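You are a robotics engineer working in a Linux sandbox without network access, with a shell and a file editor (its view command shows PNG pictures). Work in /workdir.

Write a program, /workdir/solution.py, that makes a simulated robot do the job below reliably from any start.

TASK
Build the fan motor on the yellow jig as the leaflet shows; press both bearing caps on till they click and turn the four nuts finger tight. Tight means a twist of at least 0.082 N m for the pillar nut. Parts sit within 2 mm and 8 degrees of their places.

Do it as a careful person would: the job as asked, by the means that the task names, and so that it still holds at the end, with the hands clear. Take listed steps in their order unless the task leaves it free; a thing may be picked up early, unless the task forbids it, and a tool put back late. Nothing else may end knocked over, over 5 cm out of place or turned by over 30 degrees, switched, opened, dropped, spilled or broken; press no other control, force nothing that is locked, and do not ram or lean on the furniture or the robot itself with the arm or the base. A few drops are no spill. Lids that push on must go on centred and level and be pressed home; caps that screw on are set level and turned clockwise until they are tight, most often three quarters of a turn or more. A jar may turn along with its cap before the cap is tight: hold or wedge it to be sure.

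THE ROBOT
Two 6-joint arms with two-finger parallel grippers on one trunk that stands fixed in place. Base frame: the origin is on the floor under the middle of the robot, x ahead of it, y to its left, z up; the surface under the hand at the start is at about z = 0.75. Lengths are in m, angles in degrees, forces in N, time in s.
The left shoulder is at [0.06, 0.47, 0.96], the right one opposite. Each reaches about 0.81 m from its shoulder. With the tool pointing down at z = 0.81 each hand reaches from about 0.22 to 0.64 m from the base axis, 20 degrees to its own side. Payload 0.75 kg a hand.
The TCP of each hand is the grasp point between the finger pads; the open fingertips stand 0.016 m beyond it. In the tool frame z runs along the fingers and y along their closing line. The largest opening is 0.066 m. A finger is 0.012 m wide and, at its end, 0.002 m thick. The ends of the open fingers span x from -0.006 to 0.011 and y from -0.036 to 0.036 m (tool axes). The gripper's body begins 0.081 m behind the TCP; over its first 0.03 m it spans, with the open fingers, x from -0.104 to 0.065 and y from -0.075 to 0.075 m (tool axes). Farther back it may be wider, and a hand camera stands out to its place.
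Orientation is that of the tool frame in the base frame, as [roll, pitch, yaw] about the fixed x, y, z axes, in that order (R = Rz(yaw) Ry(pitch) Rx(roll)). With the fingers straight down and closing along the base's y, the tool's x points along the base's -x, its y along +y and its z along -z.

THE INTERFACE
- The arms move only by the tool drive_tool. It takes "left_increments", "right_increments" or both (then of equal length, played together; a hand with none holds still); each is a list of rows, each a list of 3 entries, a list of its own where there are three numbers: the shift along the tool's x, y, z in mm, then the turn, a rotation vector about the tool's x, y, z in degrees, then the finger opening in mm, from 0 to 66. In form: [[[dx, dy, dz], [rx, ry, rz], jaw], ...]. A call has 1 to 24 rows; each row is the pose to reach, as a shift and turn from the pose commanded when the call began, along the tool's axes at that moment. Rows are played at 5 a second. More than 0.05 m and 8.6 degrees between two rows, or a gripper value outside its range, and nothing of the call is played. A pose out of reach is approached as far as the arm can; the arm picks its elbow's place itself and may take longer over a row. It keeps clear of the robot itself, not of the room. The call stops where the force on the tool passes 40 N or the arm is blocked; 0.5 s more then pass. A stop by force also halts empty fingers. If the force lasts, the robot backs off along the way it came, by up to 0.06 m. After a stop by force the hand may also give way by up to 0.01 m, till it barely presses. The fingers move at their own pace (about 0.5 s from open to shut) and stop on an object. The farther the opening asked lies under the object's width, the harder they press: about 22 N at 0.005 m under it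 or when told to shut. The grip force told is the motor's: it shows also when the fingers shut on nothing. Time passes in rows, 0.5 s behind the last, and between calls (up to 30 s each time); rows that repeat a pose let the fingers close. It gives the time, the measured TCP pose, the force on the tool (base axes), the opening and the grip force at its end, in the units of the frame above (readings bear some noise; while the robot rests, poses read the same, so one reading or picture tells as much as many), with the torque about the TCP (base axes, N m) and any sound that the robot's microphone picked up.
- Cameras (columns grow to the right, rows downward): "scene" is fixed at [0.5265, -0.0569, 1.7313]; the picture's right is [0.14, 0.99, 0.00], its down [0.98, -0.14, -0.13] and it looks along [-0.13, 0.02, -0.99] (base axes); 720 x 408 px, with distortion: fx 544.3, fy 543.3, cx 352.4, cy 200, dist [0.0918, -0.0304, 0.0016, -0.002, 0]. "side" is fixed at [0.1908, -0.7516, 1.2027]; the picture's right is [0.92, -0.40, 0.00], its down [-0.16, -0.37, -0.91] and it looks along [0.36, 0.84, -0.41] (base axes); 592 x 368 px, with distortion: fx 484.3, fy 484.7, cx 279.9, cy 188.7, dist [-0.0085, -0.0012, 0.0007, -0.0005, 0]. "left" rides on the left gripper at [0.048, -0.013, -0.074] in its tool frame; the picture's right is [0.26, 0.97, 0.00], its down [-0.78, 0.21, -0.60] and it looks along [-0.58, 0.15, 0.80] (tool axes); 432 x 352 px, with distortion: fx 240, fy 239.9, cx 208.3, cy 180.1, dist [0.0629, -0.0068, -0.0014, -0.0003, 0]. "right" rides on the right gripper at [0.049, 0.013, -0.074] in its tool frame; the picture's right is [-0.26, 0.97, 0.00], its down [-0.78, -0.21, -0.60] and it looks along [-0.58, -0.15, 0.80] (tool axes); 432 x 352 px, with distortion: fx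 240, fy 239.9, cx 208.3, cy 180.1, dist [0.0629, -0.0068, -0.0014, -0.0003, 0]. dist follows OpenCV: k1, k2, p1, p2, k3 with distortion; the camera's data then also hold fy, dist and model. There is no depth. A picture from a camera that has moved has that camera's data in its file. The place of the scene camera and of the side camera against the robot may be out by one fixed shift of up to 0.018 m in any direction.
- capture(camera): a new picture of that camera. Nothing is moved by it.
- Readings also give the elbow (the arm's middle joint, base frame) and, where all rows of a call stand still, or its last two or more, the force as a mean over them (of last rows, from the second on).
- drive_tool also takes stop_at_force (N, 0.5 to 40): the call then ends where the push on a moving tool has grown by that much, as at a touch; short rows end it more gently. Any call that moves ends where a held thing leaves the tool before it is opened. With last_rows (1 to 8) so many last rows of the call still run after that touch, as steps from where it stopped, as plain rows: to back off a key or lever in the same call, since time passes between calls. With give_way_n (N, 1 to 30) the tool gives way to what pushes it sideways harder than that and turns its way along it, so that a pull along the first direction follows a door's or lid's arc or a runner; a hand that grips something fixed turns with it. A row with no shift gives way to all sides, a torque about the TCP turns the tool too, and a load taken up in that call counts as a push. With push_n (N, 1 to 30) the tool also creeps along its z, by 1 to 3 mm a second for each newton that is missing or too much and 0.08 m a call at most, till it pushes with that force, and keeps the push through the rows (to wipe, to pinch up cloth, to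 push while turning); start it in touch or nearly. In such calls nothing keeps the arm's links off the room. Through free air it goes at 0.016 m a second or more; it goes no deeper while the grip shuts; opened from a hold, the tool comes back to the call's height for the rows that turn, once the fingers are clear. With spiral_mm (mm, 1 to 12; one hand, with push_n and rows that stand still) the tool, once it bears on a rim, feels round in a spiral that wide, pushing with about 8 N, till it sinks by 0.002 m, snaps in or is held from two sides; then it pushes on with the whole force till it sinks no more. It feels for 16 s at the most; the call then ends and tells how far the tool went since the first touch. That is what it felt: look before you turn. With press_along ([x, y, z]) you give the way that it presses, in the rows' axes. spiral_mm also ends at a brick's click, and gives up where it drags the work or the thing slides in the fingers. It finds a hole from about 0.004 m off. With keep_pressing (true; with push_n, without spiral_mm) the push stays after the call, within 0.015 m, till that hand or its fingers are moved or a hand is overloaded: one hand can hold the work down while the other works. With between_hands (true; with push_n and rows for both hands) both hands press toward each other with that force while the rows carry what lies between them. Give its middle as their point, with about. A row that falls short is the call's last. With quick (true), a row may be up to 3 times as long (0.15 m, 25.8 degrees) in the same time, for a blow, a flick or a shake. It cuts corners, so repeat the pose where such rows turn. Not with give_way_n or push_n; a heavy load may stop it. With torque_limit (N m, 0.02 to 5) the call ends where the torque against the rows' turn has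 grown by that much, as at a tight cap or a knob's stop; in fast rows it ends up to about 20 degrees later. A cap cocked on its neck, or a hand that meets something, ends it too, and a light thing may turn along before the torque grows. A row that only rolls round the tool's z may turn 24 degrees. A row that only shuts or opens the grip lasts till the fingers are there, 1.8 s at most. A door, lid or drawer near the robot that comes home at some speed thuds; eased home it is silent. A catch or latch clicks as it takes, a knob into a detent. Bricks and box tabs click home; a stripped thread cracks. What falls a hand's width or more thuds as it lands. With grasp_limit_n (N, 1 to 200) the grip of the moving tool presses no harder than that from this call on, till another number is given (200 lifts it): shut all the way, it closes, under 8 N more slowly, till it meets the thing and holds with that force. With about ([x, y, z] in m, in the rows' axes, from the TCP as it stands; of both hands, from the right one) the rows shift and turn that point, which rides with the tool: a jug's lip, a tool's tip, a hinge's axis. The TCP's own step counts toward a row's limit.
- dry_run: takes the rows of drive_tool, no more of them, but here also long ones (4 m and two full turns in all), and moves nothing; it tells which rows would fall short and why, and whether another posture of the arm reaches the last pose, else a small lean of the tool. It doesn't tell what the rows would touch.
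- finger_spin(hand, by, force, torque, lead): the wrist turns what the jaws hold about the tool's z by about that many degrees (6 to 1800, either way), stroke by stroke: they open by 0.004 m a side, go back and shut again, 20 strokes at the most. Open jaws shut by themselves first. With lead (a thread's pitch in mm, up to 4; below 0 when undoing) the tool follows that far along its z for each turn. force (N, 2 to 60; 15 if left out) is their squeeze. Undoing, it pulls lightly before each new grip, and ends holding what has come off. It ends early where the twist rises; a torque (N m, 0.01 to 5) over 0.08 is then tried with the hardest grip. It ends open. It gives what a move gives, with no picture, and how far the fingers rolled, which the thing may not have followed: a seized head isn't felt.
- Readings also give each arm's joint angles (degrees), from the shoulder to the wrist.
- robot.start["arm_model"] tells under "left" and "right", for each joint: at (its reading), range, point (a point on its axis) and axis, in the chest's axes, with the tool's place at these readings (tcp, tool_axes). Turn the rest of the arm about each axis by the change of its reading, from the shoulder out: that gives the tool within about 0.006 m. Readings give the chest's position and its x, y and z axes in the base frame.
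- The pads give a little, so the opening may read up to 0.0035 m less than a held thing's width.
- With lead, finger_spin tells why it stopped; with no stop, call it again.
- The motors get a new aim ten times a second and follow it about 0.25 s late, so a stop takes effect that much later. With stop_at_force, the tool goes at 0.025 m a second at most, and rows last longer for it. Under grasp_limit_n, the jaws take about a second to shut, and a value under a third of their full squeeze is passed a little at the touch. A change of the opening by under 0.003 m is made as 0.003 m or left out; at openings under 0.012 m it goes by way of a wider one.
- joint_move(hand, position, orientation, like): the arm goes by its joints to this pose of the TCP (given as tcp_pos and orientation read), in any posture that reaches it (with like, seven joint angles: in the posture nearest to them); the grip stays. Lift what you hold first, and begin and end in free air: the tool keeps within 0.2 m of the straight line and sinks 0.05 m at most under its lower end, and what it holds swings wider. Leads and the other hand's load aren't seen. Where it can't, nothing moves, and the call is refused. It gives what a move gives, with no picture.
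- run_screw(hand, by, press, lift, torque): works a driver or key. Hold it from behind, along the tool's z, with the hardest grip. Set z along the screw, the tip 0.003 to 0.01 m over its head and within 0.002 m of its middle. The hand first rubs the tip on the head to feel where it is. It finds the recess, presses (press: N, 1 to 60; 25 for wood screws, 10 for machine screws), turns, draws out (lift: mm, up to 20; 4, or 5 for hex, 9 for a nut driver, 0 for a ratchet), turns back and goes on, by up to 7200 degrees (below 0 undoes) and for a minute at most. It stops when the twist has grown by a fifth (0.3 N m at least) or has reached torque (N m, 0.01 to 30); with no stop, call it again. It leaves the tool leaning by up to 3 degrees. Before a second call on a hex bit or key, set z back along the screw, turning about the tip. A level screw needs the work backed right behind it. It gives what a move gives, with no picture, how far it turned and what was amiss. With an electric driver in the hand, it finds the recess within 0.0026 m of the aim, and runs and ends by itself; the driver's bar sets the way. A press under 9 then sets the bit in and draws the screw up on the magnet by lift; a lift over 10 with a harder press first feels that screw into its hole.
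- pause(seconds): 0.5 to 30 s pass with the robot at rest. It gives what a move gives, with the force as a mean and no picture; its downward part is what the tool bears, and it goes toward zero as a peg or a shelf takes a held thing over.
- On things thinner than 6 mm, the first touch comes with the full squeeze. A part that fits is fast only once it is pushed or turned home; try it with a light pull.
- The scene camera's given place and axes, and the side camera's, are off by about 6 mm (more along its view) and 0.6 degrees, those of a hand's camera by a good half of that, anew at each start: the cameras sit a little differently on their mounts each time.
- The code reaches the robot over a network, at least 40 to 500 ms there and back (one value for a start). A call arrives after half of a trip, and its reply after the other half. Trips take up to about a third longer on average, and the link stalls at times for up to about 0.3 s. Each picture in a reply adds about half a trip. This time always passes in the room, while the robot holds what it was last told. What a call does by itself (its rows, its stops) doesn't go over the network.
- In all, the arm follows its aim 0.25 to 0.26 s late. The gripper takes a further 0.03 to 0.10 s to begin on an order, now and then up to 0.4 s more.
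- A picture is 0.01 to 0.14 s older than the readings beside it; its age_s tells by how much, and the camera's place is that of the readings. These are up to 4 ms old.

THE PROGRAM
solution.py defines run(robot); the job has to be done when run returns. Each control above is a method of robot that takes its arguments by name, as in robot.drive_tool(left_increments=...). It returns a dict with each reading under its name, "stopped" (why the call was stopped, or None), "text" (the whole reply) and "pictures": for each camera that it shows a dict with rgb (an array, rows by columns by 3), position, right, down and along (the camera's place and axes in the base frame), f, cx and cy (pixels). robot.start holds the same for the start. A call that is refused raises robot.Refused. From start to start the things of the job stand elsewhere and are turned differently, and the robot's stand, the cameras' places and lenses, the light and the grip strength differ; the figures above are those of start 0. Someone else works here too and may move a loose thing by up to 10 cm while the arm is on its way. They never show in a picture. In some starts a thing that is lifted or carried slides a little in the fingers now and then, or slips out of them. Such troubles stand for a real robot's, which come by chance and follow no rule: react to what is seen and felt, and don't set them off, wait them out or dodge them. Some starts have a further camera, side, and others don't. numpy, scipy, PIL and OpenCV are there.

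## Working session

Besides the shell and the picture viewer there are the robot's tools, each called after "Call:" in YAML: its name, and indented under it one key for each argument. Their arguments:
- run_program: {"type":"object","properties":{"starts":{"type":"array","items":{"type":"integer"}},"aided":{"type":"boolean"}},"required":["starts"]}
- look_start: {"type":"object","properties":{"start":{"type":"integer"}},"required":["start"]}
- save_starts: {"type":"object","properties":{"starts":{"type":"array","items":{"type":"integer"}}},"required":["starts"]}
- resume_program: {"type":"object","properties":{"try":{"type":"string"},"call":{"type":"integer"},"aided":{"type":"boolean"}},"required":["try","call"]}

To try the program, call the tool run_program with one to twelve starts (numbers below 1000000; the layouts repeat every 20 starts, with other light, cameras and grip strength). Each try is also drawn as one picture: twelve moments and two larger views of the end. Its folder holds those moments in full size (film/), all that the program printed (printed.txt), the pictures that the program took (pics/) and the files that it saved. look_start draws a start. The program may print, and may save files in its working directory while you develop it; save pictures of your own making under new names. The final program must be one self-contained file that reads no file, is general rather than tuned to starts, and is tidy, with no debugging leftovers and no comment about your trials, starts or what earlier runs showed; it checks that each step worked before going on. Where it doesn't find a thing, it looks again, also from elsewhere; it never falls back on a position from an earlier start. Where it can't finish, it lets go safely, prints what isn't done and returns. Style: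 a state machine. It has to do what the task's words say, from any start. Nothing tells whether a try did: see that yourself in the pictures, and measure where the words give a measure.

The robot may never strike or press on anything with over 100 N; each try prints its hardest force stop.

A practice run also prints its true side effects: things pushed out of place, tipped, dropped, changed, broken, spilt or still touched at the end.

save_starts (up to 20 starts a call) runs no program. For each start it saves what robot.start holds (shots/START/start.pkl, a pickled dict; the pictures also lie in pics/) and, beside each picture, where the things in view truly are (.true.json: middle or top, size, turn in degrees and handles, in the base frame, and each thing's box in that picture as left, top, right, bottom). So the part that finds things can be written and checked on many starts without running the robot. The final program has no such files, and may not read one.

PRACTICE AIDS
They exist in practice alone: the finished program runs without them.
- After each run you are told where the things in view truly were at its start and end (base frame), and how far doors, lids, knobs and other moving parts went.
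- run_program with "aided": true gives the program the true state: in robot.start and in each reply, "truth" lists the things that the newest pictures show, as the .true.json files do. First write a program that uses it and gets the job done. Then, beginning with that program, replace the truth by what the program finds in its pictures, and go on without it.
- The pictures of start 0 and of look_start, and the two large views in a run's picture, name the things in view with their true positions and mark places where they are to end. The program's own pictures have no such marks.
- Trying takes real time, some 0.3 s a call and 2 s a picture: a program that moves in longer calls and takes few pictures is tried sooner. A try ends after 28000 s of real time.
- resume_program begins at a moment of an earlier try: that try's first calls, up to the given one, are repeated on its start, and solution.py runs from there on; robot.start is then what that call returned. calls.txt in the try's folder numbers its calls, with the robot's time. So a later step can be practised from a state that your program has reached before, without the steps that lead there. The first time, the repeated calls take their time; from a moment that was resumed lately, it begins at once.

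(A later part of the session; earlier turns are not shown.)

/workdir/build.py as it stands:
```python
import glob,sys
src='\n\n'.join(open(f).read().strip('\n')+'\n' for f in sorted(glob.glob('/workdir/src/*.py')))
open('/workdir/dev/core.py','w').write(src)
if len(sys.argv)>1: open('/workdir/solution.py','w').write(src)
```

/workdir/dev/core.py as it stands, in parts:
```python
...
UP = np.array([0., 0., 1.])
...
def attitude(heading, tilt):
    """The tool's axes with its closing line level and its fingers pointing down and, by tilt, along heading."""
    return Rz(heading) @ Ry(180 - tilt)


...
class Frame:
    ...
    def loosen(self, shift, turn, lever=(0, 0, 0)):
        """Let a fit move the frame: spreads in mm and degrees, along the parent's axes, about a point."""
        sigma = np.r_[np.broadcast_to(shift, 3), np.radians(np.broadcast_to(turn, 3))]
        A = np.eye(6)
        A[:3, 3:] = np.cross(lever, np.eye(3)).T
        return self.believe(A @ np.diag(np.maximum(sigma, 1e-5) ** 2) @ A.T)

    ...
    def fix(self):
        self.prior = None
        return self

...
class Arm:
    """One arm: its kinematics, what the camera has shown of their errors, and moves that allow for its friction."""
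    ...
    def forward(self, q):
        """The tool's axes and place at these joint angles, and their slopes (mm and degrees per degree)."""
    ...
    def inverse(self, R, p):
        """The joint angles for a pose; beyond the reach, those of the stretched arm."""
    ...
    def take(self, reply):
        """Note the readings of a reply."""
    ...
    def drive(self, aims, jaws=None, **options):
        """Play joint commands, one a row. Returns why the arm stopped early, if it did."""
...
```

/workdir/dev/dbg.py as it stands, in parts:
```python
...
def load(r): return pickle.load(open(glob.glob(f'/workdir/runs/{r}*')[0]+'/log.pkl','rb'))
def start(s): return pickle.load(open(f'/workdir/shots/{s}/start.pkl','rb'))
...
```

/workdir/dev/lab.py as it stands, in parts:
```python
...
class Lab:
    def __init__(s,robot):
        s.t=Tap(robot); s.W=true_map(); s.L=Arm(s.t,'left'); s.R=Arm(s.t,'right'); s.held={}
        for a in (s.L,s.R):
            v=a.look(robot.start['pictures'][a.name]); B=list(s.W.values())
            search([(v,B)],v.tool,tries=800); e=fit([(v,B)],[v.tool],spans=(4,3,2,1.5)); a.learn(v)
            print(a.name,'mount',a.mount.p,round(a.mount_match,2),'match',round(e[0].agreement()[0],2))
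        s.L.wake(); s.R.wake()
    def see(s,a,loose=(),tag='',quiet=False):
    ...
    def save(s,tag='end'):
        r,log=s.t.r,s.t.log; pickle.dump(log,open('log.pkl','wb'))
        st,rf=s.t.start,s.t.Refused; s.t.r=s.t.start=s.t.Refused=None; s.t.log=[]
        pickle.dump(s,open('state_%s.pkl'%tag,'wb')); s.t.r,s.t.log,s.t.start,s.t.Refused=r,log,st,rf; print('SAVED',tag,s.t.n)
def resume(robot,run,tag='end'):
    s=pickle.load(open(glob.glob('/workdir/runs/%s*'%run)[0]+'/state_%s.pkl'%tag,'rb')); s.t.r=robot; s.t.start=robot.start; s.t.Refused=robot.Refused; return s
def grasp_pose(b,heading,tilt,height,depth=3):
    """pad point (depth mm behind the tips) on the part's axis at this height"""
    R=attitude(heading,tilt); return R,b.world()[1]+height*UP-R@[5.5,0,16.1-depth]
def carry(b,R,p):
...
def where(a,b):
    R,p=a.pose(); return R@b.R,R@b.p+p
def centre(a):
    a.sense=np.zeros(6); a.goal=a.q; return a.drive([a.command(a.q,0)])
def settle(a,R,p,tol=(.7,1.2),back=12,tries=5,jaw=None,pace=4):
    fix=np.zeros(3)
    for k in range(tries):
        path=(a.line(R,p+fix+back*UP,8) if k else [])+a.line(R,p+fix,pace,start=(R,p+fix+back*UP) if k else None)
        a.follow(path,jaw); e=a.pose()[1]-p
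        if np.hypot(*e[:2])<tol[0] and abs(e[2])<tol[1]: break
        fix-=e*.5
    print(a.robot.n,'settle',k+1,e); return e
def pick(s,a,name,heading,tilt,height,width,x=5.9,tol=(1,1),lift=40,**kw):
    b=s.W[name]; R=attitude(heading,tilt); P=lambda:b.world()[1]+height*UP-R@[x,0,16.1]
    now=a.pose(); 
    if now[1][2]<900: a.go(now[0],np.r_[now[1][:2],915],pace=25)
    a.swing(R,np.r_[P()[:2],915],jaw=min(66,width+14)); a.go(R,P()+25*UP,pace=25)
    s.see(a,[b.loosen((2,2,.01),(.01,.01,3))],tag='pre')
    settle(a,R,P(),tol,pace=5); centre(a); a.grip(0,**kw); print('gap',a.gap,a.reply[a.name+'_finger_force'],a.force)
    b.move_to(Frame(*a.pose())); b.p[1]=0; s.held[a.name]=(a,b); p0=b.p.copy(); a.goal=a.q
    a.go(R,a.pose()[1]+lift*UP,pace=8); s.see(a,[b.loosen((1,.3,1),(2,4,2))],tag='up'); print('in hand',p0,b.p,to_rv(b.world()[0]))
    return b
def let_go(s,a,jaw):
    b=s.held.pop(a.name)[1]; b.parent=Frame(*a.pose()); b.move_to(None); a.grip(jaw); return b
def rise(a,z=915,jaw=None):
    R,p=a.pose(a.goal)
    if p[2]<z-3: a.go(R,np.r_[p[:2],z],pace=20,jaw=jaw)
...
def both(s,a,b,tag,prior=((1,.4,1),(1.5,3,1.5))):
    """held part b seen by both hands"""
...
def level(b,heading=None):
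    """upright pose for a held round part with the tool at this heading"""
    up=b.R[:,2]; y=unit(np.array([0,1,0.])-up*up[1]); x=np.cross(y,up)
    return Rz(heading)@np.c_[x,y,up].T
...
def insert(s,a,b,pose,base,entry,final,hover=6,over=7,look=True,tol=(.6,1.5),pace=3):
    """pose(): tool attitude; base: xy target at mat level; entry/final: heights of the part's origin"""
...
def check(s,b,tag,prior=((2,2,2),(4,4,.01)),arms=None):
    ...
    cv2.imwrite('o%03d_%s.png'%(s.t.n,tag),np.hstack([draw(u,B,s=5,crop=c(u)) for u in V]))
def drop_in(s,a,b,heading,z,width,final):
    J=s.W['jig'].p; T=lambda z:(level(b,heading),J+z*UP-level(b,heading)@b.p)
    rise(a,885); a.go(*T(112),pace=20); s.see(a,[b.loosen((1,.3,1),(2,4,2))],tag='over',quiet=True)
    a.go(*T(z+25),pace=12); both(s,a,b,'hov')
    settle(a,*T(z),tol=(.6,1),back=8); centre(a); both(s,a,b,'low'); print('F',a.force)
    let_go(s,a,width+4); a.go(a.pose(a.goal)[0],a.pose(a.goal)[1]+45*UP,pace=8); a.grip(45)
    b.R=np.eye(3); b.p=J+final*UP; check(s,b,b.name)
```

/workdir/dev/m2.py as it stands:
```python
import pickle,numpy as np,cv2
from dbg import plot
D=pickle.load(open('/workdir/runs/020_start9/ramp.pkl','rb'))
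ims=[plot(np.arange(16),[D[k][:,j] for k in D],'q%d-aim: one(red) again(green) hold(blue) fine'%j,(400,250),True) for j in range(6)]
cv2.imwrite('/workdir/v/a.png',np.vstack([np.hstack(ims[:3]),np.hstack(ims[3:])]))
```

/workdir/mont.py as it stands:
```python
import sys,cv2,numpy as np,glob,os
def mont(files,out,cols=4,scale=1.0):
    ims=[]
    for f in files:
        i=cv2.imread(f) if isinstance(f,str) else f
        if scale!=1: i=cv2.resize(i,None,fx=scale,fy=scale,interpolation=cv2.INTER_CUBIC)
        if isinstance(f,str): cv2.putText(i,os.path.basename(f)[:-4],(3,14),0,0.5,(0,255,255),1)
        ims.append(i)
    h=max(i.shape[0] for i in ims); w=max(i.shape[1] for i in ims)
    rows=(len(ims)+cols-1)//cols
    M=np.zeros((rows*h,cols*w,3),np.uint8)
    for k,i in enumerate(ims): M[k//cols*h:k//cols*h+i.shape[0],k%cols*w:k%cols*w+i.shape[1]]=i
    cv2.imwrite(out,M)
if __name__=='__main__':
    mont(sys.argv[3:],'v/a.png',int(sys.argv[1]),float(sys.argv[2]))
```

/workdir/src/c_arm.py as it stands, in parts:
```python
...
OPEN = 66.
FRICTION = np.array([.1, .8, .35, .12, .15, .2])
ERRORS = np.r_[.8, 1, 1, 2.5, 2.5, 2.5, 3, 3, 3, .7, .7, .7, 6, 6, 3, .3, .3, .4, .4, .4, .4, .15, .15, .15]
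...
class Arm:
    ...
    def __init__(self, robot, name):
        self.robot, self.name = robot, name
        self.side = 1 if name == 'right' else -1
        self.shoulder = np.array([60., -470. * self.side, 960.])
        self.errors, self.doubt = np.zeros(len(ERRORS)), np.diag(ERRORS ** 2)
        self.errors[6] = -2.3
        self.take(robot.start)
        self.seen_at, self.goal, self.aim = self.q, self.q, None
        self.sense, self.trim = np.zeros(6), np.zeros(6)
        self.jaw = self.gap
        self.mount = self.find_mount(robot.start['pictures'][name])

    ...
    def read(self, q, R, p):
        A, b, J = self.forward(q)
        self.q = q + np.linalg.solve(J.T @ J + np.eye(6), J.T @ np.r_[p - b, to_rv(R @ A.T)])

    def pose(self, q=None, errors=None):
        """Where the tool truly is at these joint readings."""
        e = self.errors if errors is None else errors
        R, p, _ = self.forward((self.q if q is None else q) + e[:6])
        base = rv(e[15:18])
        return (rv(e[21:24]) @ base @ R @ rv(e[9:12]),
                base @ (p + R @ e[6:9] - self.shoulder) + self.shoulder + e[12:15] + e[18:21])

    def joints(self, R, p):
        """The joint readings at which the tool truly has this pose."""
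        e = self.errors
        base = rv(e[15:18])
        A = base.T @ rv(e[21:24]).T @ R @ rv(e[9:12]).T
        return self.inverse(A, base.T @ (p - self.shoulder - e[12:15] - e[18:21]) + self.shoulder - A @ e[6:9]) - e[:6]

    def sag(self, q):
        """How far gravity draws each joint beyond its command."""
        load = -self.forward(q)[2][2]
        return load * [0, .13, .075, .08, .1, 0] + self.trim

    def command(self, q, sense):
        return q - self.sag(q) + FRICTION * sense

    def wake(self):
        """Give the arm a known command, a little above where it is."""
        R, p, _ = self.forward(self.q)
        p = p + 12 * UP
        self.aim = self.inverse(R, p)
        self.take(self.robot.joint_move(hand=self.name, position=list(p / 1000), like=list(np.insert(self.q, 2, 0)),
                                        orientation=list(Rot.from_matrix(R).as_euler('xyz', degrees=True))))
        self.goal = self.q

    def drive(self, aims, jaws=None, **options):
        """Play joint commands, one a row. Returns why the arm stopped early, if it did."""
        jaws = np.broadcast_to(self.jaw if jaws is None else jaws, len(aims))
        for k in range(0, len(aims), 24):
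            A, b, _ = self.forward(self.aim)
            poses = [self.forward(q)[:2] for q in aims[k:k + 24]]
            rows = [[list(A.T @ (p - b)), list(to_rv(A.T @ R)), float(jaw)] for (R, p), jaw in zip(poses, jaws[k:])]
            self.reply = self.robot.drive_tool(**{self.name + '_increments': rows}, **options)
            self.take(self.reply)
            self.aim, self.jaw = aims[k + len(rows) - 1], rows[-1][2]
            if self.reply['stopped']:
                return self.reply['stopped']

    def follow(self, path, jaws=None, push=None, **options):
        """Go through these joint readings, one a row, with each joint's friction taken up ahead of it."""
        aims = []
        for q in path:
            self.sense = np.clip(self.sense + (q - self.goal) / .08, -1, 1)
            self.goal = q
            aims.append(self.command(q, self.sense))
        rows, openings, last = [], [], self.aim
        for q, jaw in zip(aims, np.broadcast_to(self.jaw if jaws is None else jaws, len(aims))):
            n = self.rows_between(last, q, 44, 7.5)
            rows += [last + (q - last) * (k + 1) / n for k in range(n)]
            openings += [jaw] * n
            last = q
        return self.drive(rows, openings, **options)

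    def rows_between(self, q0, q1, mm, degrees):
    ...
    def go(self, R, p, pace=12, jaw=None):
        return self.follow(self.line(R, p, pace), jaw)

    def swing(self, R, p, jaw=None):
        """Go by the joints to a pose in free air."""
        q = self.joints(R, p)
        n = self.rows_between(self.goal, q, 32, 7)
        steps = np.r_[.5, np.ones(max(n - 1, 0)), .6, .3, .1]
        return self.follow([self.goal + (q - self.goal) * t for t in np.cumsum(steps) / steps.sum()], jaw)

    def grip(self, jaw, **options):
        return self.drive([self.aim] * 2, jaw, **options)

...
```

Call:
resume_program:
  try: "018_start9"
  call: 151

```text
start 9: the program ran to its end; ended at 278 s after 73 calls; force stops 0; side effects: none; picture: runs/020_start9/film.png
truly, at the start (base frame, m): rear end bell middle [0.475, 0.075, 0.768], turned -90.0 degrees; front end bell middle [0.475, -0.195, 0.769], turned -90.0 degrees; stator middle [0.585, 0.075, 0.778], turned -90.0 degrees; armature middle [0.595, 0.165, 0.825], turned -90.0 degrees; nylon spacer middle [0.595, 0.215, 0.764], turned -90.0 degrees; shaft bush middle [0.455, 0.155, 0.763], turned -90.0 degrees; felt ring middle [0.455, 0.208, 0.762], turned -90.0 degrees; shaft bush middle [0.455, -0.275, 0.763], turned -90.0 degrees; felt ring middle [0.455, -0.328, 0.762], turned -90.0 degrees; fibre washer middle [0.57, -0.175, 0.769], turned -90.0 degrees; fibre washer middle [0.57, -0.223, 0.769], turned -90.0 degrees; fibre washer middle [0.57, -0.271, 0.769], turned -90.0 degrees; fibre washer middle [0.57, -0.319, 0.769], turned -90.0 degrees; bearing cap middle [0.515, 0.175, 0.764], turned -90.0 degrees; bearing cap middle [0.515, -0.295, 0.764], turned -90.0 degrees; pillar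 nut middle [0.62, -0.175, 0.769], turned -90.0 degrees
truly, at the end (base frame, m): rear end bell middle [0.519, -0.06, 0.792], turned -90.0 degrees; front end bell middle [0.475, -0.195, 0.769], turned -90.0 degrees; stator middle [0.585, 0.075, 0.778], turned -90.0 degrees; armature middle [0.595, 0.165, 0.825], turned -90.0 degrees; nylon spacer middle [0.595, 0.215, 0.764], turned -90.0 degrees; shaft bush middle [0.519, -0.059, 0.792], turned -107.0 degrees; felt ring middle [0.455, 0.208, 0.762], turned -90.0 degrees; shaft bush middle [0.455, -0.275, 0.763], turned -90.0 degrees; felt ring middle [0.455, -0.328, 0.762], turned -90.0 degrees; fibre washer middle [0.57, -0.175, 0.769], turned -90.0 degrees; fibre washer middle [0.57, -0.223, 0.769], turned -90.0 degrees; fibre washer middle [0.57, -0.271, 0.769], turned -90.0 degrees; fibre washer middle [0.57, -0.319, 0.769], turned -90.0 degrees; bearing cap middle [0.515, 0.175, 0.764], turned -90.0 degrees; bearing cap middle [0.515, -0.295, 0.764], turned -90.0 degrees; pillar nut middle [0.62, -0.175, 0.769], turned -90.0 degrees
before [-0.03  1.7  -1.7   0.04  1.34  0.22]
same pose [-0.01  1.64 -0.14  0.19  0.4  -0.01]
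jm [-0.14  0.48  0.41 -0.04  0.14 -0.07] [0.05 0.12 0.1  0.2  0.2  0.21] 13.199999999999989
drive [-0.07  0.58  0.31 -0.09  0.25 -0.01] [0.07 0.15 0.15 0.17 0.22 0.21] 13.5
jm2 [-0.15  0.46  0.48 -0.06  0.07 -0.03] [0.06 0.12 0.09 0.21 0.2  0.21] 13.299999999999983
jm like now [-0.15  0.5   0.47 -0.18  0.09  0.07] [0.04 0.11 0.17 0.08 0.24 0.12] 13.199999999999989
SAVED end 224
```

```bash
cd /workdir/dev && python m2.py
```

```text
(no output)
```

View /workdir/v/a.png

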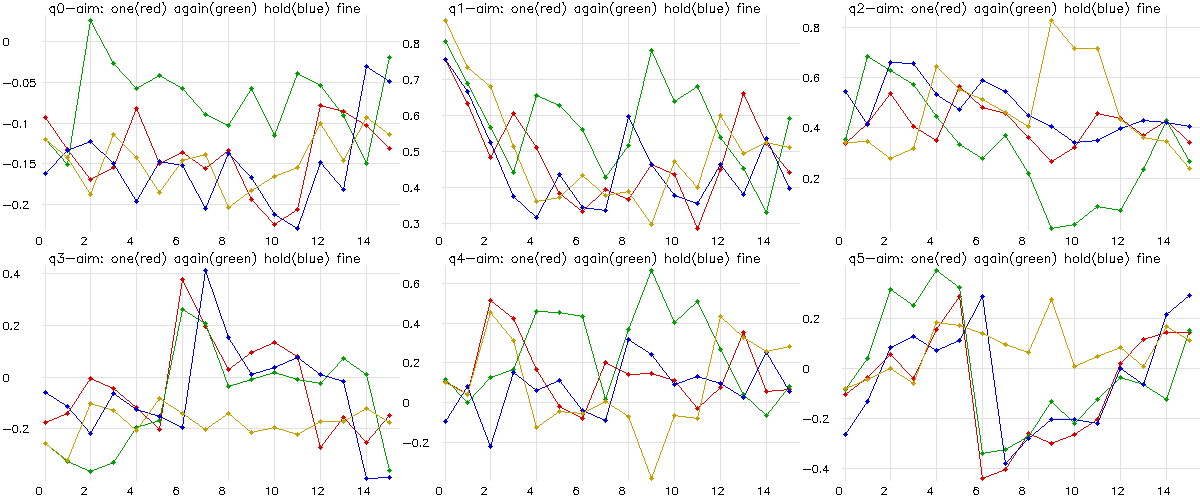

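```bash
cd /workdir
python - <<'EOF'
import pickle,cv2,numpy as np
ims=[]
for run,n,c in (('012_start8',11,(130,140)),('013_start9',41,None),('013_start9',6,None),('014_start9',74,None)):
    for m,k,kw,o in pickle.load(open('/workdir/runs/%s/log.pkl'%run,'rb')):
        if m==n:
            im=list(o['pictures'].values())[0]['rgb'][::-1,::-1,::-1]
            im=(255*(im/255.)**.5).astype(np.uint8)
            ims.append(cv2.resize(im,None,fx=1.5,fy=1.5,interpolation=cv2.INTER_CUBIC))
cv2.imwrite('v/a.png',np.vstack([np.hstack(ims[:2]),np.hstack(ims[2:])]))
EOF
```

```text
(no output)
```

View /workdir/v/a.png

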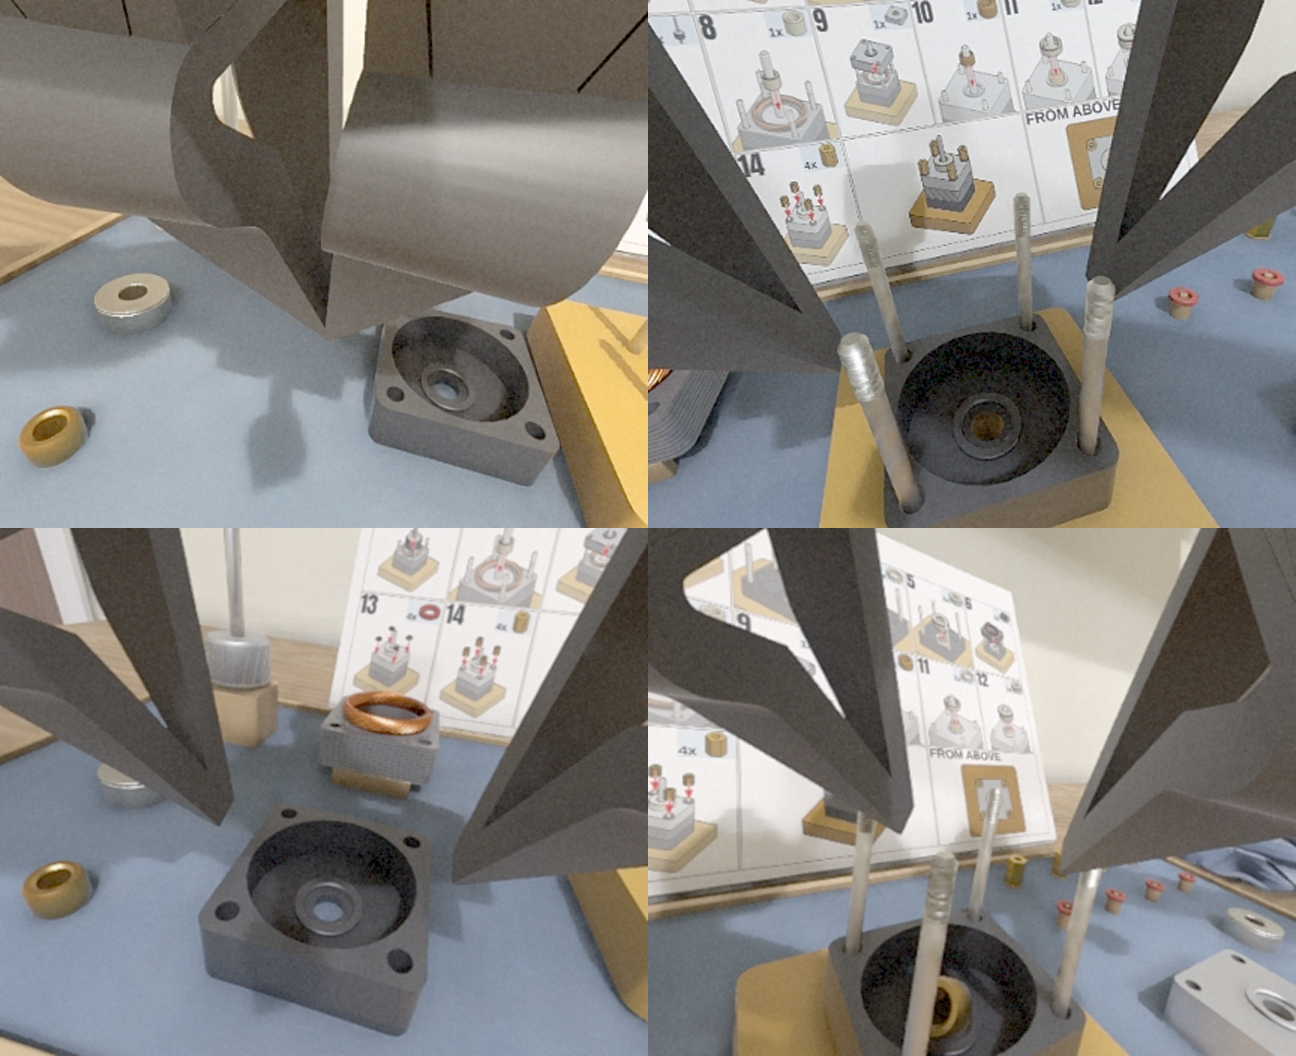

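```bash
cd /workdir/dev && cat > m4.py <<'EOF'
from lab import *
class Rb: pass
r=Rb(); r.start=pickle.load(open('/workdir/shots/8/start.pkl','rb')); a=Arm(r,'left')
log=pickle.load(open(glob.glob('/workdir/runs/020*')[0]+'/log.pkl','rb'))
T=[]
for n,k,kw,o in log:
    if k=='joint_move':
        a.take(o); R=Rot.from_euler('xyz',kw['orientation'],degrees=True).as_matrix(); p=np.array(kw['position'])*1000
        T.append((n,R,p,a.q.copy(),a.inverse(R,p)))
T=[t for t,u in zip(T[1:],T) if abs(t[4][1]-u[4][1]-.13)<.01]; print(len(T))
obs=np.array([t[3]-t[4] for t in T]); obs-=obs.mean(0)
def rnd(x,s): return np.round(np.asarray(x)/s)*s
def orth(M): u,_,v=np.linalg.svd(M); return u@v
C={}
for s in (.25,.5,1): C['rpy%g'%s]=lambda R,s=s:Rot.from_euler('xyz',rnd(Rot.from_matrix(R).as_euler('xyz',degrees=True),s),degrees=True).as_matrix()
for s in (.005,.01): 
    C['rpyrad%g'%s]=lambda R,s=s:Rot.from_euler('xyz',rnd(Rot.from_matrix(R).as_euler('xyz'),s)).as_matrix()
    C['quat%g'%s]=lambda R,s=s:Rot.from_quat(rnd(Rot.from_matrix(R).as_quat(),s)).as_matrix()
    C['rotvec%g'%s]=lambda R,s=s:Rot.from_rotvec(rnd(Rot.from_matrix(R).as_rotvec(),s)).as_matrix()
    C['mat%g'%s]=lambda R,s=s:orth(rnd(R,s))
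for k,f in C.items():
    pred=np.array([a.inverse(f(t[1]),t[2])-t[4] for t in T]); pred-=pred.mean(0)
    print('%-12s'%k,(pred*obs).sum(0)/np.sqrt((pred**2).sum(0)*(obs**2).sum(0)+1e-9),pred.std(0)[3:],obs.std(0)[3:])
for s in (.5,1,2):
    pred=np.array([a.inverse(t[1],rnd(t[2],s))-t[4] for t in T]); pred-=pred.mean(0)
    print('pos',s,(pred*obs).sum(0)/np.sqrt((pred**2).sum(0)*(obs**2).sum(0)+1e-9))
for t in T[:32]:
    B,b,_=a.forward(t[3]); print(t[0],Rot.from_matrix(t[1]).as_euler('xyz',degrees=True),Rot.from_matrix(B).as_euler('xyz',degrees=True),b-t[2])
EOF
python m4.py
```

```text
48
rpy0.25      [-0.14  0.16 -0.13 -0.04  0.08 -0.15] [0.15 0.03 0.17] [0.17 0.18 0.19]
rpy0.5       [ 0.25 -0.17  0.01  0.13  0.07  0.25] [0.33 0.24 0.37] [0.17 0.18 0.19]
rpy1         [ 0.3   0.41  0.05  0.18 -0.06 -0.18] [0.47 0.57 0.48] [0.17 0.18 0.19]
rpyrad0.005  [ 0.22  0.22  0.15  0.09 -0.2   0.38] [0.14 0.16 0.15] [0.17 0.18 0.19]
quat0.005    [-0.25 -0.04 -0.11 -0.03 -0.06 -0.17] [0.31 0.29 0.23] [0.17 0.18 0.19]
rotvec0.005  [-0.27  0.09 -0.05 -0.02  0.1  -0.17] [0.14 0.14 0.15] [0.17 0.18 0.19]
mat0.005     [-0.05  0.18  0.12  0.03  0.13  0.15] [0.11 0.09 0.1 ] [0.17 0.18 0.19]
rpyrad0.01   [-0.3  -0.06 -0.15 -0.12 -0.02 -0.02] [0.4  0.33 0.46] [0.17 0.18 0.19]
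quat0.01     [-0.11  0.23 -0.01 -0.24 -0.07 -0.07] [0.41 0.61 0.34] [0.17 0.18 0.19]
rotvec0.01   [-0.04  0.04 -0.07 -0.13 -0.18  0.28] [0.35 0.32 0.35] [0.17 0.18 0.19]
mat0.01      [-0.13 -0.23 -0.14 -0.23  0.02 -0.26] [0.24 0.24 0.25] [0.17 0.18 0.19]
pos 0.5 [-0.09  0.34  0.34  0.    0.26  0.07]
pos 1 [-0.06  0.14 -0.06 -0.18  0.2  -0.15]
pos 2 [ 0.35  0.   -0.14  0.09 -0.13 -0.04]
155 [172.33  41.34 126.58] [172.08  40.12 126.41] [ -0.19   2.71 -11.75]
156 [172.47  41.09 126.69] [172.31  39.99 126.67] [  0.06   2.98 -10.71]
157 [172.61  40.84 126.8 ] [172.69  39.32 127.14] [ -0.66   4.48 -10.87]
158 [172.75  40.59 126.9 ] [172.69  39.15 127.05] [ -0.4    3.94 -11.13]
159 [172.88  40.34 127.01] [172.89  39.33 127.21] [-0.42  2.64 -9.01]
160 [173.02  40.09 127.11] [173.02  39.19 127.43] [ 0.16  3.36 -8.58]
161 [173.15  39.84 127.21] [173.29  39.06 127.17] [-0.67  2.09 -7.45]
162 [173.28  39.59 127.31] [173.21  38.49 127.19] [-0.56  3.16 -8.53]
163 [173.4   39.33 127.41] [173.25  38.44 127.28] [-0.16  2.77 -7.32]
164 [173.53  39.08 127.51] [173.42  38.18 127.45] [ 0.41  2.98 -7.79]
165 [173.65  38.83 127.61] [173.62  37.94 127.66] [ 0.54  3.24 -7.79]
166 [173.78  38.58 127.7 ] [173.72  37.84 127.73] [ 0.45  3.11 -6.68]
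167 [173.9   38.33 127.8 ] [173.58  37.36 127.65] [-0.35  2.99 -8.58]
168 [174.02  38.07 127.89] [173.9   36.71 128.02] [ -0.92   3.62 -11.17]
169 [174.13  37.82 127.99] [173.93  36.83 128.03] [-0.21  3.19 -9.28]
170 [174.25  37.57 128.08] [174.17  36.73 128.25] [ 0.11  2.95 -7.77]
191 [172.33  41.34 126.58] [172.1   40.1  126.37] [  0.02   3.21 -12.85]
192 [172.47  41.09 126.69] [172.27  39.9  126.58] [ -0.04   3.07 -11.2 ]
193 [172.61  40.84 126.8 ] [172.45  39.88 126.8 ] [ -0.07   3.01 -10.57]
194 [172.75  40.59 126.9 ] [172.81  39.42 127.2 ] [-0.49  3.81 -9.63]
195 [172.88  40.34 127.01] [172.81  39.43 127.19] [ 0.48  3.65 -7.81]
196 [173.02  40.09 127.11] [172.94  39.08 127.28] [ 0.05  3.37 -8.88]
197 [173.15  39.84 127.21] [173.16  38.97 127.54] [ 0.14  3.38 -8.26]
198 [173.28  39.59 127.31] [173.51  38.76 127.45] [-0.26  2.78 -7.93]
199 [173.4   39.33 127.41] [173.38  37.94 127.41] [ -0.97   3.57 -11.12]
200 [173.53  39.08 127.51] [173.39  37.95 127.47] [-0.16  3.55 -9.  ]
201 [173.65  38.83 127.61] [173.54  38.   127.62] [ 0.63  3.23 -7.18]
202 [173.78  38.58 127.7 ] [173.7   37.72 127.76] [ 0.64  3.42 -7.07]
203 [173.9   38.33 127.8 ] [173.91  37.37 127.97] [-0.15  3.09 -8.57]
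204 [174.02  38.07 127.89] [173.95  37.23 127.98] [ 0.27  3.24 -7.67]
205 [174.13  37.82 127.99] [173.81  36.63 127.94] [-0.91  3.3  -9.77]
206 [174.25  37.57 128.08] [173.99  36.74 128.11] [-0.3   2.75 -7.58]
```

```bash
cd /workdir && cat > solution.py <<'EOF'
import sys; sys.path.insert(0,'/workdir/dev')
from lab import *
def run(robot):
    s=resume(robot,'018'); L,R,W=s.L,s.R,s.W; J=W['jig'].p; t=s.t; a=L
    step=np.array([.05,.13,.07,.06,.06,.06]); c=a.aim-15*step; D={}; rng=np.random.default_rng(0)
    def jm(q):
        A,p,_=a.forward(q); a.aim=q
        a.take(t.joint_move(hand=a.name,position=list(p/1000),orientation=list(Rot.from_matrix(A).as_euler('xyz',degrees=True)),like=list(np.insert(q,2,0))))
    A,p,_=a.forward(c)
    def test(name,f,n=9):
        E=[];Q=[]; t0=t.log[-1][3]['clock']
        for k in range(n):
            g=p+rng.normal(0,1,3); q=a.inverse(A,g); f(q,g); E.append(a.forward(a.q)[1]-g); Q.append(a.q-q)
        print(name,np.mean(E,0),'sd',np.std(E,0),np.mean(Q,0),np.std(Q,0),round((t.log[-1][3]['clock']-t0)/n,1))
    jm(c); off=np.array([-.5,-3.6,-1.2,1,1,1]); up=lambda g,h:a.inverse(A,g+h*UP)
    test('jm vert',lambda q,g:(jm(up(g,36)),jm(q)))
    test('jm off',lambda q,g:(jm(q+off),jm(q)))
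    test('jm off+',lambda q,g:(jm(q+off*[1,1,-1,1,1,1]),jm(q)))
    test('jm,dr off',lambda q,g:(jm(q+off),a.drive([q+off*x for x in (.5,.25,.1,0)])))
    test('jm,dr one',lambda q,g:(jm(q+off*.9),a.drive([q])))
    test('dr off',lambda q,g:a.drive([q+off*x for x in (.5,1,1,.5,.25,.1,0)]))
    s.save()
EOF
```

```text
(no output)
```

Call:
resume_program:
  try: "018_start9"
  call: 151

```text
start 9: the program ran to its end; ended at 322 s after 100 calls; force stops 0; side effects: none; picture: runs/021_start9/film.png
truly, at the start (base frame, m): rear end bell middle [0.475, 0.075, 0.768], turned -90.0 degrees; front end bell middle [0.475, -0.195, 0.769], turned -90.0 degrees; stator middle [0.585, 0.075, 0.778], turned -90.0 degrees; armature middle [0.595, 0.165, 0.825], turned -90.0 degrees; nylon spacer middle [0.595, 0.215, 0.764], turned -90.0 degrees; shaft bush middle [0.455, 0.155, 0.763], turned -90.0 degrees; felt ring middle [0.455, 0.208, 0.762], turned -90.0 degrees; shaft bush middle [0.455, -0.275, 0.763], turned -90.0 degrees; felt ring middle [0.455, -0.328, 0.762], turned -90.0 degrees; fibre washer middle [0.57, -0.175, 0.769], turned -90.0 degrees; fibre washer middle [0.57, -0.223, 0.769], turned -90.0 degrees; fibre washer middle [0.57, -0.271, 0.769], turned -90.0 degrees; fibre washer middle [0.57, -0.319, 0.769], turned -90.0 degrees; bearing cap middle [0.515, 0.175, 0.764], turned -90.0 degrees; bearing cap middle [0.515, -0.295, 0.764], turned -90.0 degrees; pillar nut middle [0.62, -0.175, 0.769], turned -90.0 degrees
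truly, at the end (base frame, m): rear end bell middle [0.519, -0.06, 0.792], turned -90.0 degrees; front end bell middle [0.475, -0.195, 0.769], turned -90.0 degrees; stator middle [0.585, 0.075, 0.778], turned -90.0 degrees; armature middle [0.595, 0.165, 0.825], turned -90.0 degrees; nylon spacer middle [0.595, 0.215, 0.764], turned -90.0 degrees; shaft bush middle [0.519, -0.059, 0.792], turned -107.0 degrees; felt ring middle [0.455, 0.208, 0.762], turned -90.0 degrees; shaft bush middle [0.455, -0.275, 0.763], turned -90.0 degrees; felt ring middle [0.455, -0.328, 0.762], turned -90.0 degrees; fibre washer middle [0.57, -0.175, 0.769], turned -90.0 degrees; fibre washer middle [0.57, -0.223, 0.769], turned -90.0 degrees; fibre washer middle [0.57, -0.271, 0.769], turned -90.0 degrees; fibre washer middle [0.57, -0.319, 0.769], turned -90.0 degrees; bearing cap middle [0.515, 0.175, 0.764], turned -90.0 degrees; bearing cap middle [0.515, -0.295, 0.764], turned -90.0 degrees; pillar nut middle [0.62, -0.175, 0.769], turned -90.0 degrees
jm vert [-1.13  1.62 -9.26] sd [1.11 0.84 1.55] [-0.1   0.72 -0.14  0.64  0.66 -0.72] [0.11 0.1  0.12 0.04 0.06 0.05] 1.9
jm off [ 0.25  2.61 -6.84] sd [0.28 0.23 0.6 ] [-0.2   0.41  0.13  0.34  0.35 -0.08] [0.05 0.08 0.18 0.18 0.24 0.21] 1.8
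jm off+ [ -1.4    4.84 -12.38] sd [0.46 0.24 0.82] [-0.18  0.44  0.83  0.19  0.43 -0.01] [0.05 0.09 0.15 0.13 0.16 0.11] 1.8
jm,dr off [-0.    2.36 -7.17] sd [0.66 0.6  1.03] [-0.11  0.43  0.18  0.01  0.29  0.08] [0.08 0.19 0.38 0.2  0.3  0.21] 2.3
jm,dr one [ 0.23  2.92 -6.83] sd [0.95 1.23 1.31] [-0.17  0.35  0.25  0.09  0.32  0.18] [0.13 0.23 0.32 0.16 0.15 0.22] 1.7
dr off [-0.06  2.29 -8.39] sd [0.76 0.8  1.3 ] [-0.09  0.55  0.16 -0.07  0.27  0.18] [0.09 0.2  0.3  0.17 0.22 0.19] 2.0
SAVED end 251
```

```bash
cd /workdir && python - <<'EOF'
s=open('src/c_arm.py').read()
i=s.index('    def sag(self, q):'); j=s.index('    def drive(self, aims')
s=s[:i]+'''    def command(self, q, sense):
        """The command that brings the joints to q against gravity and, in the sense that they move, friction."""
        load = -self.forward(q)[2][2]
        trim = self.trim[0] * (1 - sense) / 2 + self.trim[1] * (1 + sense) / 2
        return q - load * SAG + (FRICTION + np.abs(load) * LOAD_FRICTION) * sense - trim

    def head_for(self, q):
        self.sense = np.clip(self.sense + (q - self.goal) / .08, -1, 1)
        self.goal = q
        return self.command(q, self.sense)

    def jump(self, q):
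        """A short move through free air by an absolute command, which is more exact than rows are."""
        self.aim = self.head_for(q)
        R, p, _ = self.forward(self.aim)
        self.reply = self.robot.joint_move(hand=self.name, position=list(p / 1000), like=list(np.insert(self.aim, 2, 0)),
                                           orientation=list(Rot.from_matrix(R).as_euler('xyz', degrees=True)))
        self.take(self.reply)

    def way_down(self, q, height):
        """The joints' travel for sinking by this height, with a slight turn of the tool so that none stands still."""
        ways = np.c_[np.tile(-height * UP, (len(NUDGES), 1)), NUDGES] @ np.linalg.inv(self.forward(q)[2]).T
        lively = np.minimum(np.abs(ways) / [.25, .4, .5, .7, .7, .3], 1).min(1)
        return ways[np.argmax(lively - .15 * np.linalg.norm(NUDGES, axis=1))]

    def settle(self, R, p, across=.5, along=.8, height=8, tries=4):
        """Come down on a pose, again if need be, till the tool is this near to it. Returns the miss."""
        shift = np.zeros(3)
        for k in range(tries):
            q = self.joints(R, p + shift)
            self.way = self.way_down(q, height)
            self.jump(q - self.way)
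            self.jump(q)
            miss = self.pose()[1] - p
            if np.hypot(*miss[:2]) < across and abs(miss[2]) < along:
                break
            self.trim[(self.sense > 0) * 1, range(6)] += np.clip(self.q - q, -.5, .5) * .3
            shift -= np.clip(miss, -4, 4) * (.65 if k == 0 else .35)
        self.way = self.way / height
        return miss

'''+s[j:]
i=s.index('        aims = []\n        for q in path'); j=s.index('        rows, openings, last')
s=s[:i]+'        aims = [self.head_for(q) for q in path]\n'+s[j:]
s=s.replace('FRICTION = np.array([.1, .8, .35, .12, .15, .2])','''SAG = np.array([0, .13, .07, .08, .1, 0])
FRICTION, LOAD_FRICTION = np.array([.17, 0, .3, .15, .15, .15]), np.array([0, .095, 0, 0, 0, 0])
NUDGES = np.stack(np.meshgrid(*[np.linspace(-1.5, 1.5, 7)] * 3), -1).reshape(-1, 3)''')
s=s.replace('self.sense, self.trim = np.zeros(6), np.zeros(6)','self.sense, self.trim, self.way = np.zeros(6), np.zeros((2, 6)), np.zeros(6)')
s=s.replace('def follow(self, path, jaws=None, push=None, **options)','def follow(self, path, jaws=None, **options)')
open('src/c_arm.py','w').write(s)
s=open('dev/lab.py').read()
s=s.replace('s.L.wake(); s.R.wake()','[a.jump(a.joints(a.pose()[0],a.pose()[1]+8*UP)) for a in (s.L,s.R)]')
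s=s.replace("s.t.Refused=robot.Refused; return s","s.t.Refused=robot.Refused\n    for a in (s.L,s.R):\n        if a.trim.ndim==1: a.trim=np.zeros((2,6))\n    return s")
i=s.index('def settle('); j=s.index('def pick(')
s=s[:i]+'''def settle(a,R,p,tol=(.5,.8),back=8,tries=4,**kw):
    if np.linalg.norm(a.pose()[1]-p)>back+8: a.go(R,p+(back+3)*UP,pace=10)
    n=a.robot.n; e=a.settle(R,p,tol[0],tol[1],back,tries); print(a.robot.n,'settle',(a.robot.n-n)//2,e); return e
def sink(a,mm,n=3): return a.follow([a.goal+a.way*mm*t for t in np.linspace(0,1,n+1)[1:]])
'''+s[j:]
s=s.replace('settle(a,R,P(),tol,pace=5); centre(a); a.grip','settle(a,R,P(),tol); a.grip')
i=s.index('def drop_in(')
s=s[:i]+'''def drop_in(s,a,b,heading,z,width,final,down=4):
    J=s.W['jig'].p; T=lambda z:(level(b,heading),np.r_[s.W['rear bell'].p[:2],J[2]+z]-level(b,heading)@b.p)
    rise(a,885); a.go(*T(112),pace=20); s.see(a,[b.loosen((1,.3,1),(2,4,2))],tag='over',quiet=True)
    a.go(*T(z+14),pace=12); both(s,a,b,'hov')
    settle(a,*T(z)); print('F',a.force); sink(a,down); print('F',a.force,where(a,b)[1]-J); both(s,a,b,'low')
    let_go(s,a,width+4); a.go(a.pose(a.goal)[0],a.pose(a.goal)[1]+45*UP,pace=8); a.grip(45)
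    b.R=np.eye(3); b.p=J+final*UP; check(s,b,b.name)
'''
open('dev/lab.py','w').write(s)
EOF
python build.py; cat > solution.py <<'EOF'
import sys; sys.path.insert(0,'/workdir/dev')
from lab import *
def run(robot):
    s=resume(robot,'013_start9'); L,R,W=s.L,s.R,s.W; J=W['jig'].p
    W['rear bell'].fix(); rise(R,900); R.swing(attitude(80,25),np.array([495,-135,905.]))
    check(s,W['rear bell'],'bell',(1,(.01,.01,2)),[R]); W['rear bell'].fix()
    b=pick(s,L,'bushL',-5,37,7.2,14.5,x=7.8,tol=(.7,.7))
    drop_in(s,L,b,-45,29.5,14.5,27)
    s.save()
EOF
```

```text
(no output)
```

Call:
resume_program:
  try: "013_start9"
  call: 41

```text
start 9: the program ran to its end; ended at 106 s after 29 calls; force stops 0; side effects: none; picture: runs/022_start9/film.png
truly, at the start (base frame, m): rear end bell middle [0.475, 0.075, 0.768], turned -90.0 degrees; front end bell middle [0.475, -0.195, 0.769], turned -90.0 degrees; stator middle [0.585, 0.075, 0.778], turned -90.0 degrees; armature middle [0.595, 0.165, 0.825], turned -90.0 degrees; nylon spacer middle [0.595, 0.215, 0.764], turned -90.0 degrees; shaft bush middle [0.455, 0.155, 0.763], turned -90.0 degrees; felt ring middle [0.455, 0.208, 0.762], turned -90.0 degrees; shaft bush middle [0.455, -0.275, 0.763], turned -90.0 degrees; felt ring middle [0.455, -0.328, 0.762], turned -90.0 degrees; fibre washer middle [0.57, -0.175, 0.769], turned -90.0 degrees; fibre washer middle [0.57, -0.223, 0.769], turned -90.0 degrees; fibre washer middle [0.57, -0.271, 0.769], turned -90.0 degrees; fibre washer middle [0.57, -0.319, 0.769], turned -90.0 degrees; bearing cap middle [0.515, 0.175, 0.764], turned -90.0 degrees; bearing cap middle [0.515, -0.295, 0.764], turned -90.0 degrees; pillar nut middle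 [0.62, -0.175, 0.769], turned -90.0 degrees
truly, at the end (base frame, m): rear end bell middle [0.519, -0.06, 0.792], turned -90.0 degrees; front end bell middle [0.475, -0.195, 0.769], turned -90.0 degrees; stator middle [0.585, 0.075, 0.778], turned -90.0 degrees; armature middle [0.595, 0.165, 0.825], turned -90.0 degrees; nylon spacer middle [0.595, 0.215, 0.764], turned -90.0 degrees; shaft bush middle [0.519, -0.06, 0.791], turned -129.0 degrees; felt ring middle [0.455, 0.208, 0.762], turned -90.0 degrees; shaft bush middle [0.455, -0.275, 0.763], turned -90.0 degrees; felt ring middle [0.455, -0.328, 0.762], turned -90.0 degrees; fibre washer middle [0.57, -0.175, 0.769], turned -90.0 degrees; fibre washer middle [0.57, -0.223, 0.769], turned -90.0 degrees; fibre washer middle [0.57, -0.271, 0.769], turned -90.0 degrees; fibre washer middle [0.57, -0.319, 0.769], turned -90.0 degrees; bearing cap middle [0.515, 0.175, 0.764], turned -90.0 degrees; bearing cap middle [0.515, -0.295, 0.764], turned -90.0 degrees; pillar nut middle [0.62, -0.175, 0.769], turned -90.0 degrees
44 check bell 0.79/0.78 at [-0.29 -0.69 23.68] [0.01 0.05 0.06]
48 see pre 0.8 surprise [-0.78 -0.62 -0.16] [ 0.02 -0.05 -0.05] ('bushL', np.float64(0.68))
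51 settle 1 [-0.47  0.02 -0.53]
gap 13.899999999999999 21.9 [-1.75  1.83  1.79]
54 see up 0.8 surprise [0.04 0.07 0.02] [0.03 0.03 0.03] ('bushL', np.float64(0.78))
in hand [12.42  0.   21.04] [11.72  0.05 20.91] [0.11 3.31 0.12]
60 both hov 0.76/0.78 0.77/0.68 sur [-0.24 -0.17 -0.19] slid [-0.22  0.01  0.47] [ 0.1  -0.24 -0.09] at [-0.7  -0.05 39.84] [ -0.31   0.06 -39.89]
62 settle 1 [-0.12 -0.15 -0.17]
F [ 1.4 -0.3  1.3]
F [-3.4  5.4  4.5] [ 0.14 -0.46 27.89]
65 both low 0.76/0.86 0.76/0.84 sur [-0.2   0.03  0.05] slid [ 0.   -0.    0.17] [-0.04  0.47  0.03] at [ 0.08 -0.36 27.34] [  0.5    0.19 -39.75]
70 check bushL 0.76/0.59 0.79/0.93 at [-0.78 -0.56 27.59] [-0.48  1.72  0.  ]
SAVED end 70
```

```bash
cd /workdir && python mont.py 1 0.6 runs/022_start9/o065_low.png runs/022_start9/o070_bushL.png; cat > solution.py <<'EOF'
import sys; sys.path.insert(0,'/workdir/dev')
from lab import *
def run(robot):
    s=resume(robot,'022'); L,R,W=s.L,s.R,s.W; J=W['jig'].p
    W['bushL'].fix()
    b=pick(s,L,'feltL',-5,37,5.8,23,x=7.8,tol=(.8,.7),grasp_limit_n=7)
    drop_in(s,L,b,-45,32,23,28,down=3); b.fix()
    b=pick(s,L,'capL',-5,37,10,29.4,x=7,tol=(.8,.7),grasp_limit_n=200)
    drop_in(s,L,b,-45,33,29.4,29,down=5); b.fix()
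    s.save()
EOF
```

```text
(no output)
```

View /workdir/v/a.png

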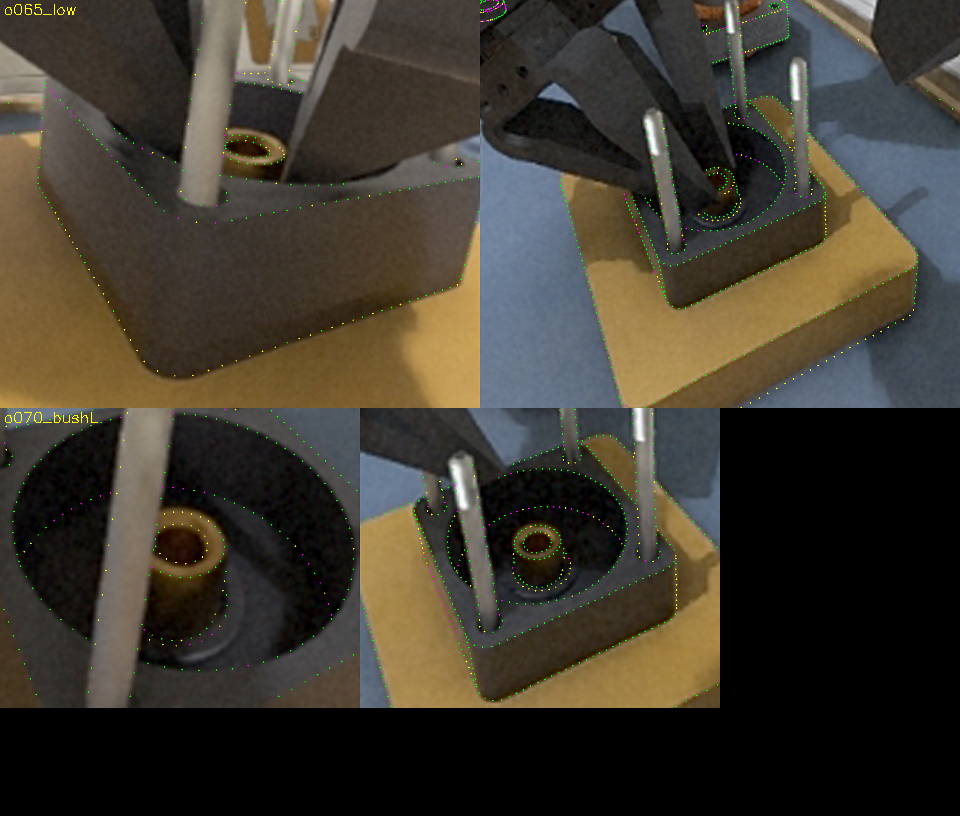

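Call:
resume_program:
  try: "022_start9"
  call: 70

```text
start 9: the program ran to its end; ended at 182 s after 66 calls; force stops 0; side effects: none; picture: runs/023_start9/film.png
truly, at the start (base frame, m): rear end bell middle [0.475, 0.075, 0.768], turned -90.0 degrees; front end bell middle [0.475, -0.195, 0.769], turned -90.0 degrees; stator middle [0.585, 0.075, 0.778], turned -90.0 degrees; armature middle [0.595, 0.165, 0.825], turned -90.0 degrees; nylon spacer middle [0.595, 0.215, 0.764], turned -90.0 degrees; shaft bush middle [0.455, 0.155, 0.763], turned -90.0 degrees; felt ring middle [0.455, 0.208, 0.762], turned -90.0 degrees; shaft bush middle [0.455, -0.275, 0.763], turned -90.0 degrees; felt ring middle [0.455, -0.328, 0.762], turned -90.0 degrees; fibre washer middle [0.57, -0.175, 0.769], turned -90.0 degrees; fibre washer middle [0.57, -0.223, 0.769], turned -90.0 degrees; fibre washer middle [0.57, -0.271, 0.769], turned -90.0 degrees; fibre washer middle [0.57, -0.319, 0.769], turned -90.0 degrees; bearing cap middle [0.515, 0.175, 0.764], turned -90.0 degrees; bearing cap middle [0.515, -0.295, 0.764], turned -90.0 degrees; pillar nut middle [0.62, -0.175, 0.769], turned -90.0 degrees
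truly, at the end (base frame, m): rear end bell middle [0.521, -0.06, 0.792], turned -90.0 degrees; front end bell middle [0.475, -0.195, 0.769], turned -90.0 degrees; stator middle [0.585, 0.075, 0.778], turned -90.0 degrees; armature middle [0.595, 0.165, 0.825], turned -90.0 degrees; nylon spacer middle [0.595, 0.215, 0.764], turned -90.0 degrees; shaft bush middle [0.52, -0.06, 0.791], turned -135.0 degrees; felt ring middle [0.52, -0.06, 0.792], turned -125.0 degrees; shaft bush middle [0.455, -0.275, 0.763], turned -90.0 degrees; felt ring middle [0.455, -0.328, 0.762], turned -90.0 degrees; fibre washer middle [0.57, -0.175, 0.769], turned -90.0 degrees; fibre washer middle [0.57, -0.223, 0.769], turned -90.0 degrees; fibre washer middle [0.57, -0.271, 0.769], turned -90.0 degrees; fibre washer middle [0.57, -0.319, 0.769], turned -90.0 degrees; bearing cap middle [0.521, -0.06, 0.794], turned -126.0 degrees; bearing cap middle [0.515, -0.295, 0.764], turned -90.0 degrees; pillar nut middle [0.62, -0.175, 0.769], turned -90.0 degrees
74 see pre 0.81 surprise [-0.39 -0.05  0.07] [ 0.04  0.08 -0.07] ('feltL', np.float64(0.87))
77 settle 1 [0.01 0.22 0.09]
gap 19.7 5.4 [-1.35  1.61  1.73]
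80 see up 0.67 surprise [-0.06  0.04  0.34] [-0.02 -0.02 -0.03] ('feltL', np.float64(0.52))
in hand [11.83  0.   20.78] [10.52  0.06 19.91] [-0.37  1.98 -0.31]
86 both hov 0.73/0.62 0.77/0.71 sur [ 0.12 -0.14 -0.01] slid [0.86 0.06 0.41] [ 0.52  0.97 -0.42] at [-0.94  1.06 42.43] [  0.03   1.6  -40.  ]
94 settle 4 [-0.09 -0.44  0.94]
F [ 2.6 -0.6  5.4]
F [-3.4  6.5 11. ] [-0.05 -1.34 31.09]
97 both low 0.60/0.30 0.73/0.60 sur [-0.31 -0.23  0.28] slid [-0.62  0.15  0.11] [ 0.13 -2.66 -0.09] at [ 0.19 -1.61 31.06] [ -1.29  -3.23 -40.14]
102 check feltL 0.68/0.67 0.77/0.89 at [-1.55  0.32 29.91] [ 0.51 -2.12  0.  ]
106 see pre 0.79 surprise [-0.18 -0.23 -0.09] [ 0.05  0.02 -0.02] ('capL', np.float64(0.79))
111 settle 2 [-0.29  0.21 -0.23]
gap 28.299999999999997 22.1 [-0.49 -0.01  2.95]
114 see up 0.81 surprise [-0.04  0.24  0.39] [-0.04 -0.05  0.  ] ('capL', np.float64(0.95))
in hand [11.74  0.   23.34] [11.87 -0.04 22.65] [-0.43  0.3   0.24]
120 both hov 0.63/0.86 0.72/0.61 sur [-0.25  0.05  0.18] slid [-0.26  0.18  0.66] [ 0.16 -0.59 -0.12] at [-1.1   0.17 41.41] [ -0.1    0.15 -39.88]
128 settle 4 [ 0.83 -0.62  4.07]
F [-0.4  1.1  2.8]
F [-3.6  4.4  4.2] [ 0.46 -1.81 29.42]
131 both low 0.78/0.94 0.80/0.86 sur [-0.3  -0.19 -0.59] slid [-0.21 -0.1  -0.24] [-0.12  0.12  0.09] at [ 0.29 -1.62 28.92] [  0.58  -0.56 -39.94]
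136 check capL 0.64/0.83 0.73/0.63 at [ 0.52 -0.72 29.06] [-0.51 -0.2  -0.  ]
SAVED end 136
```

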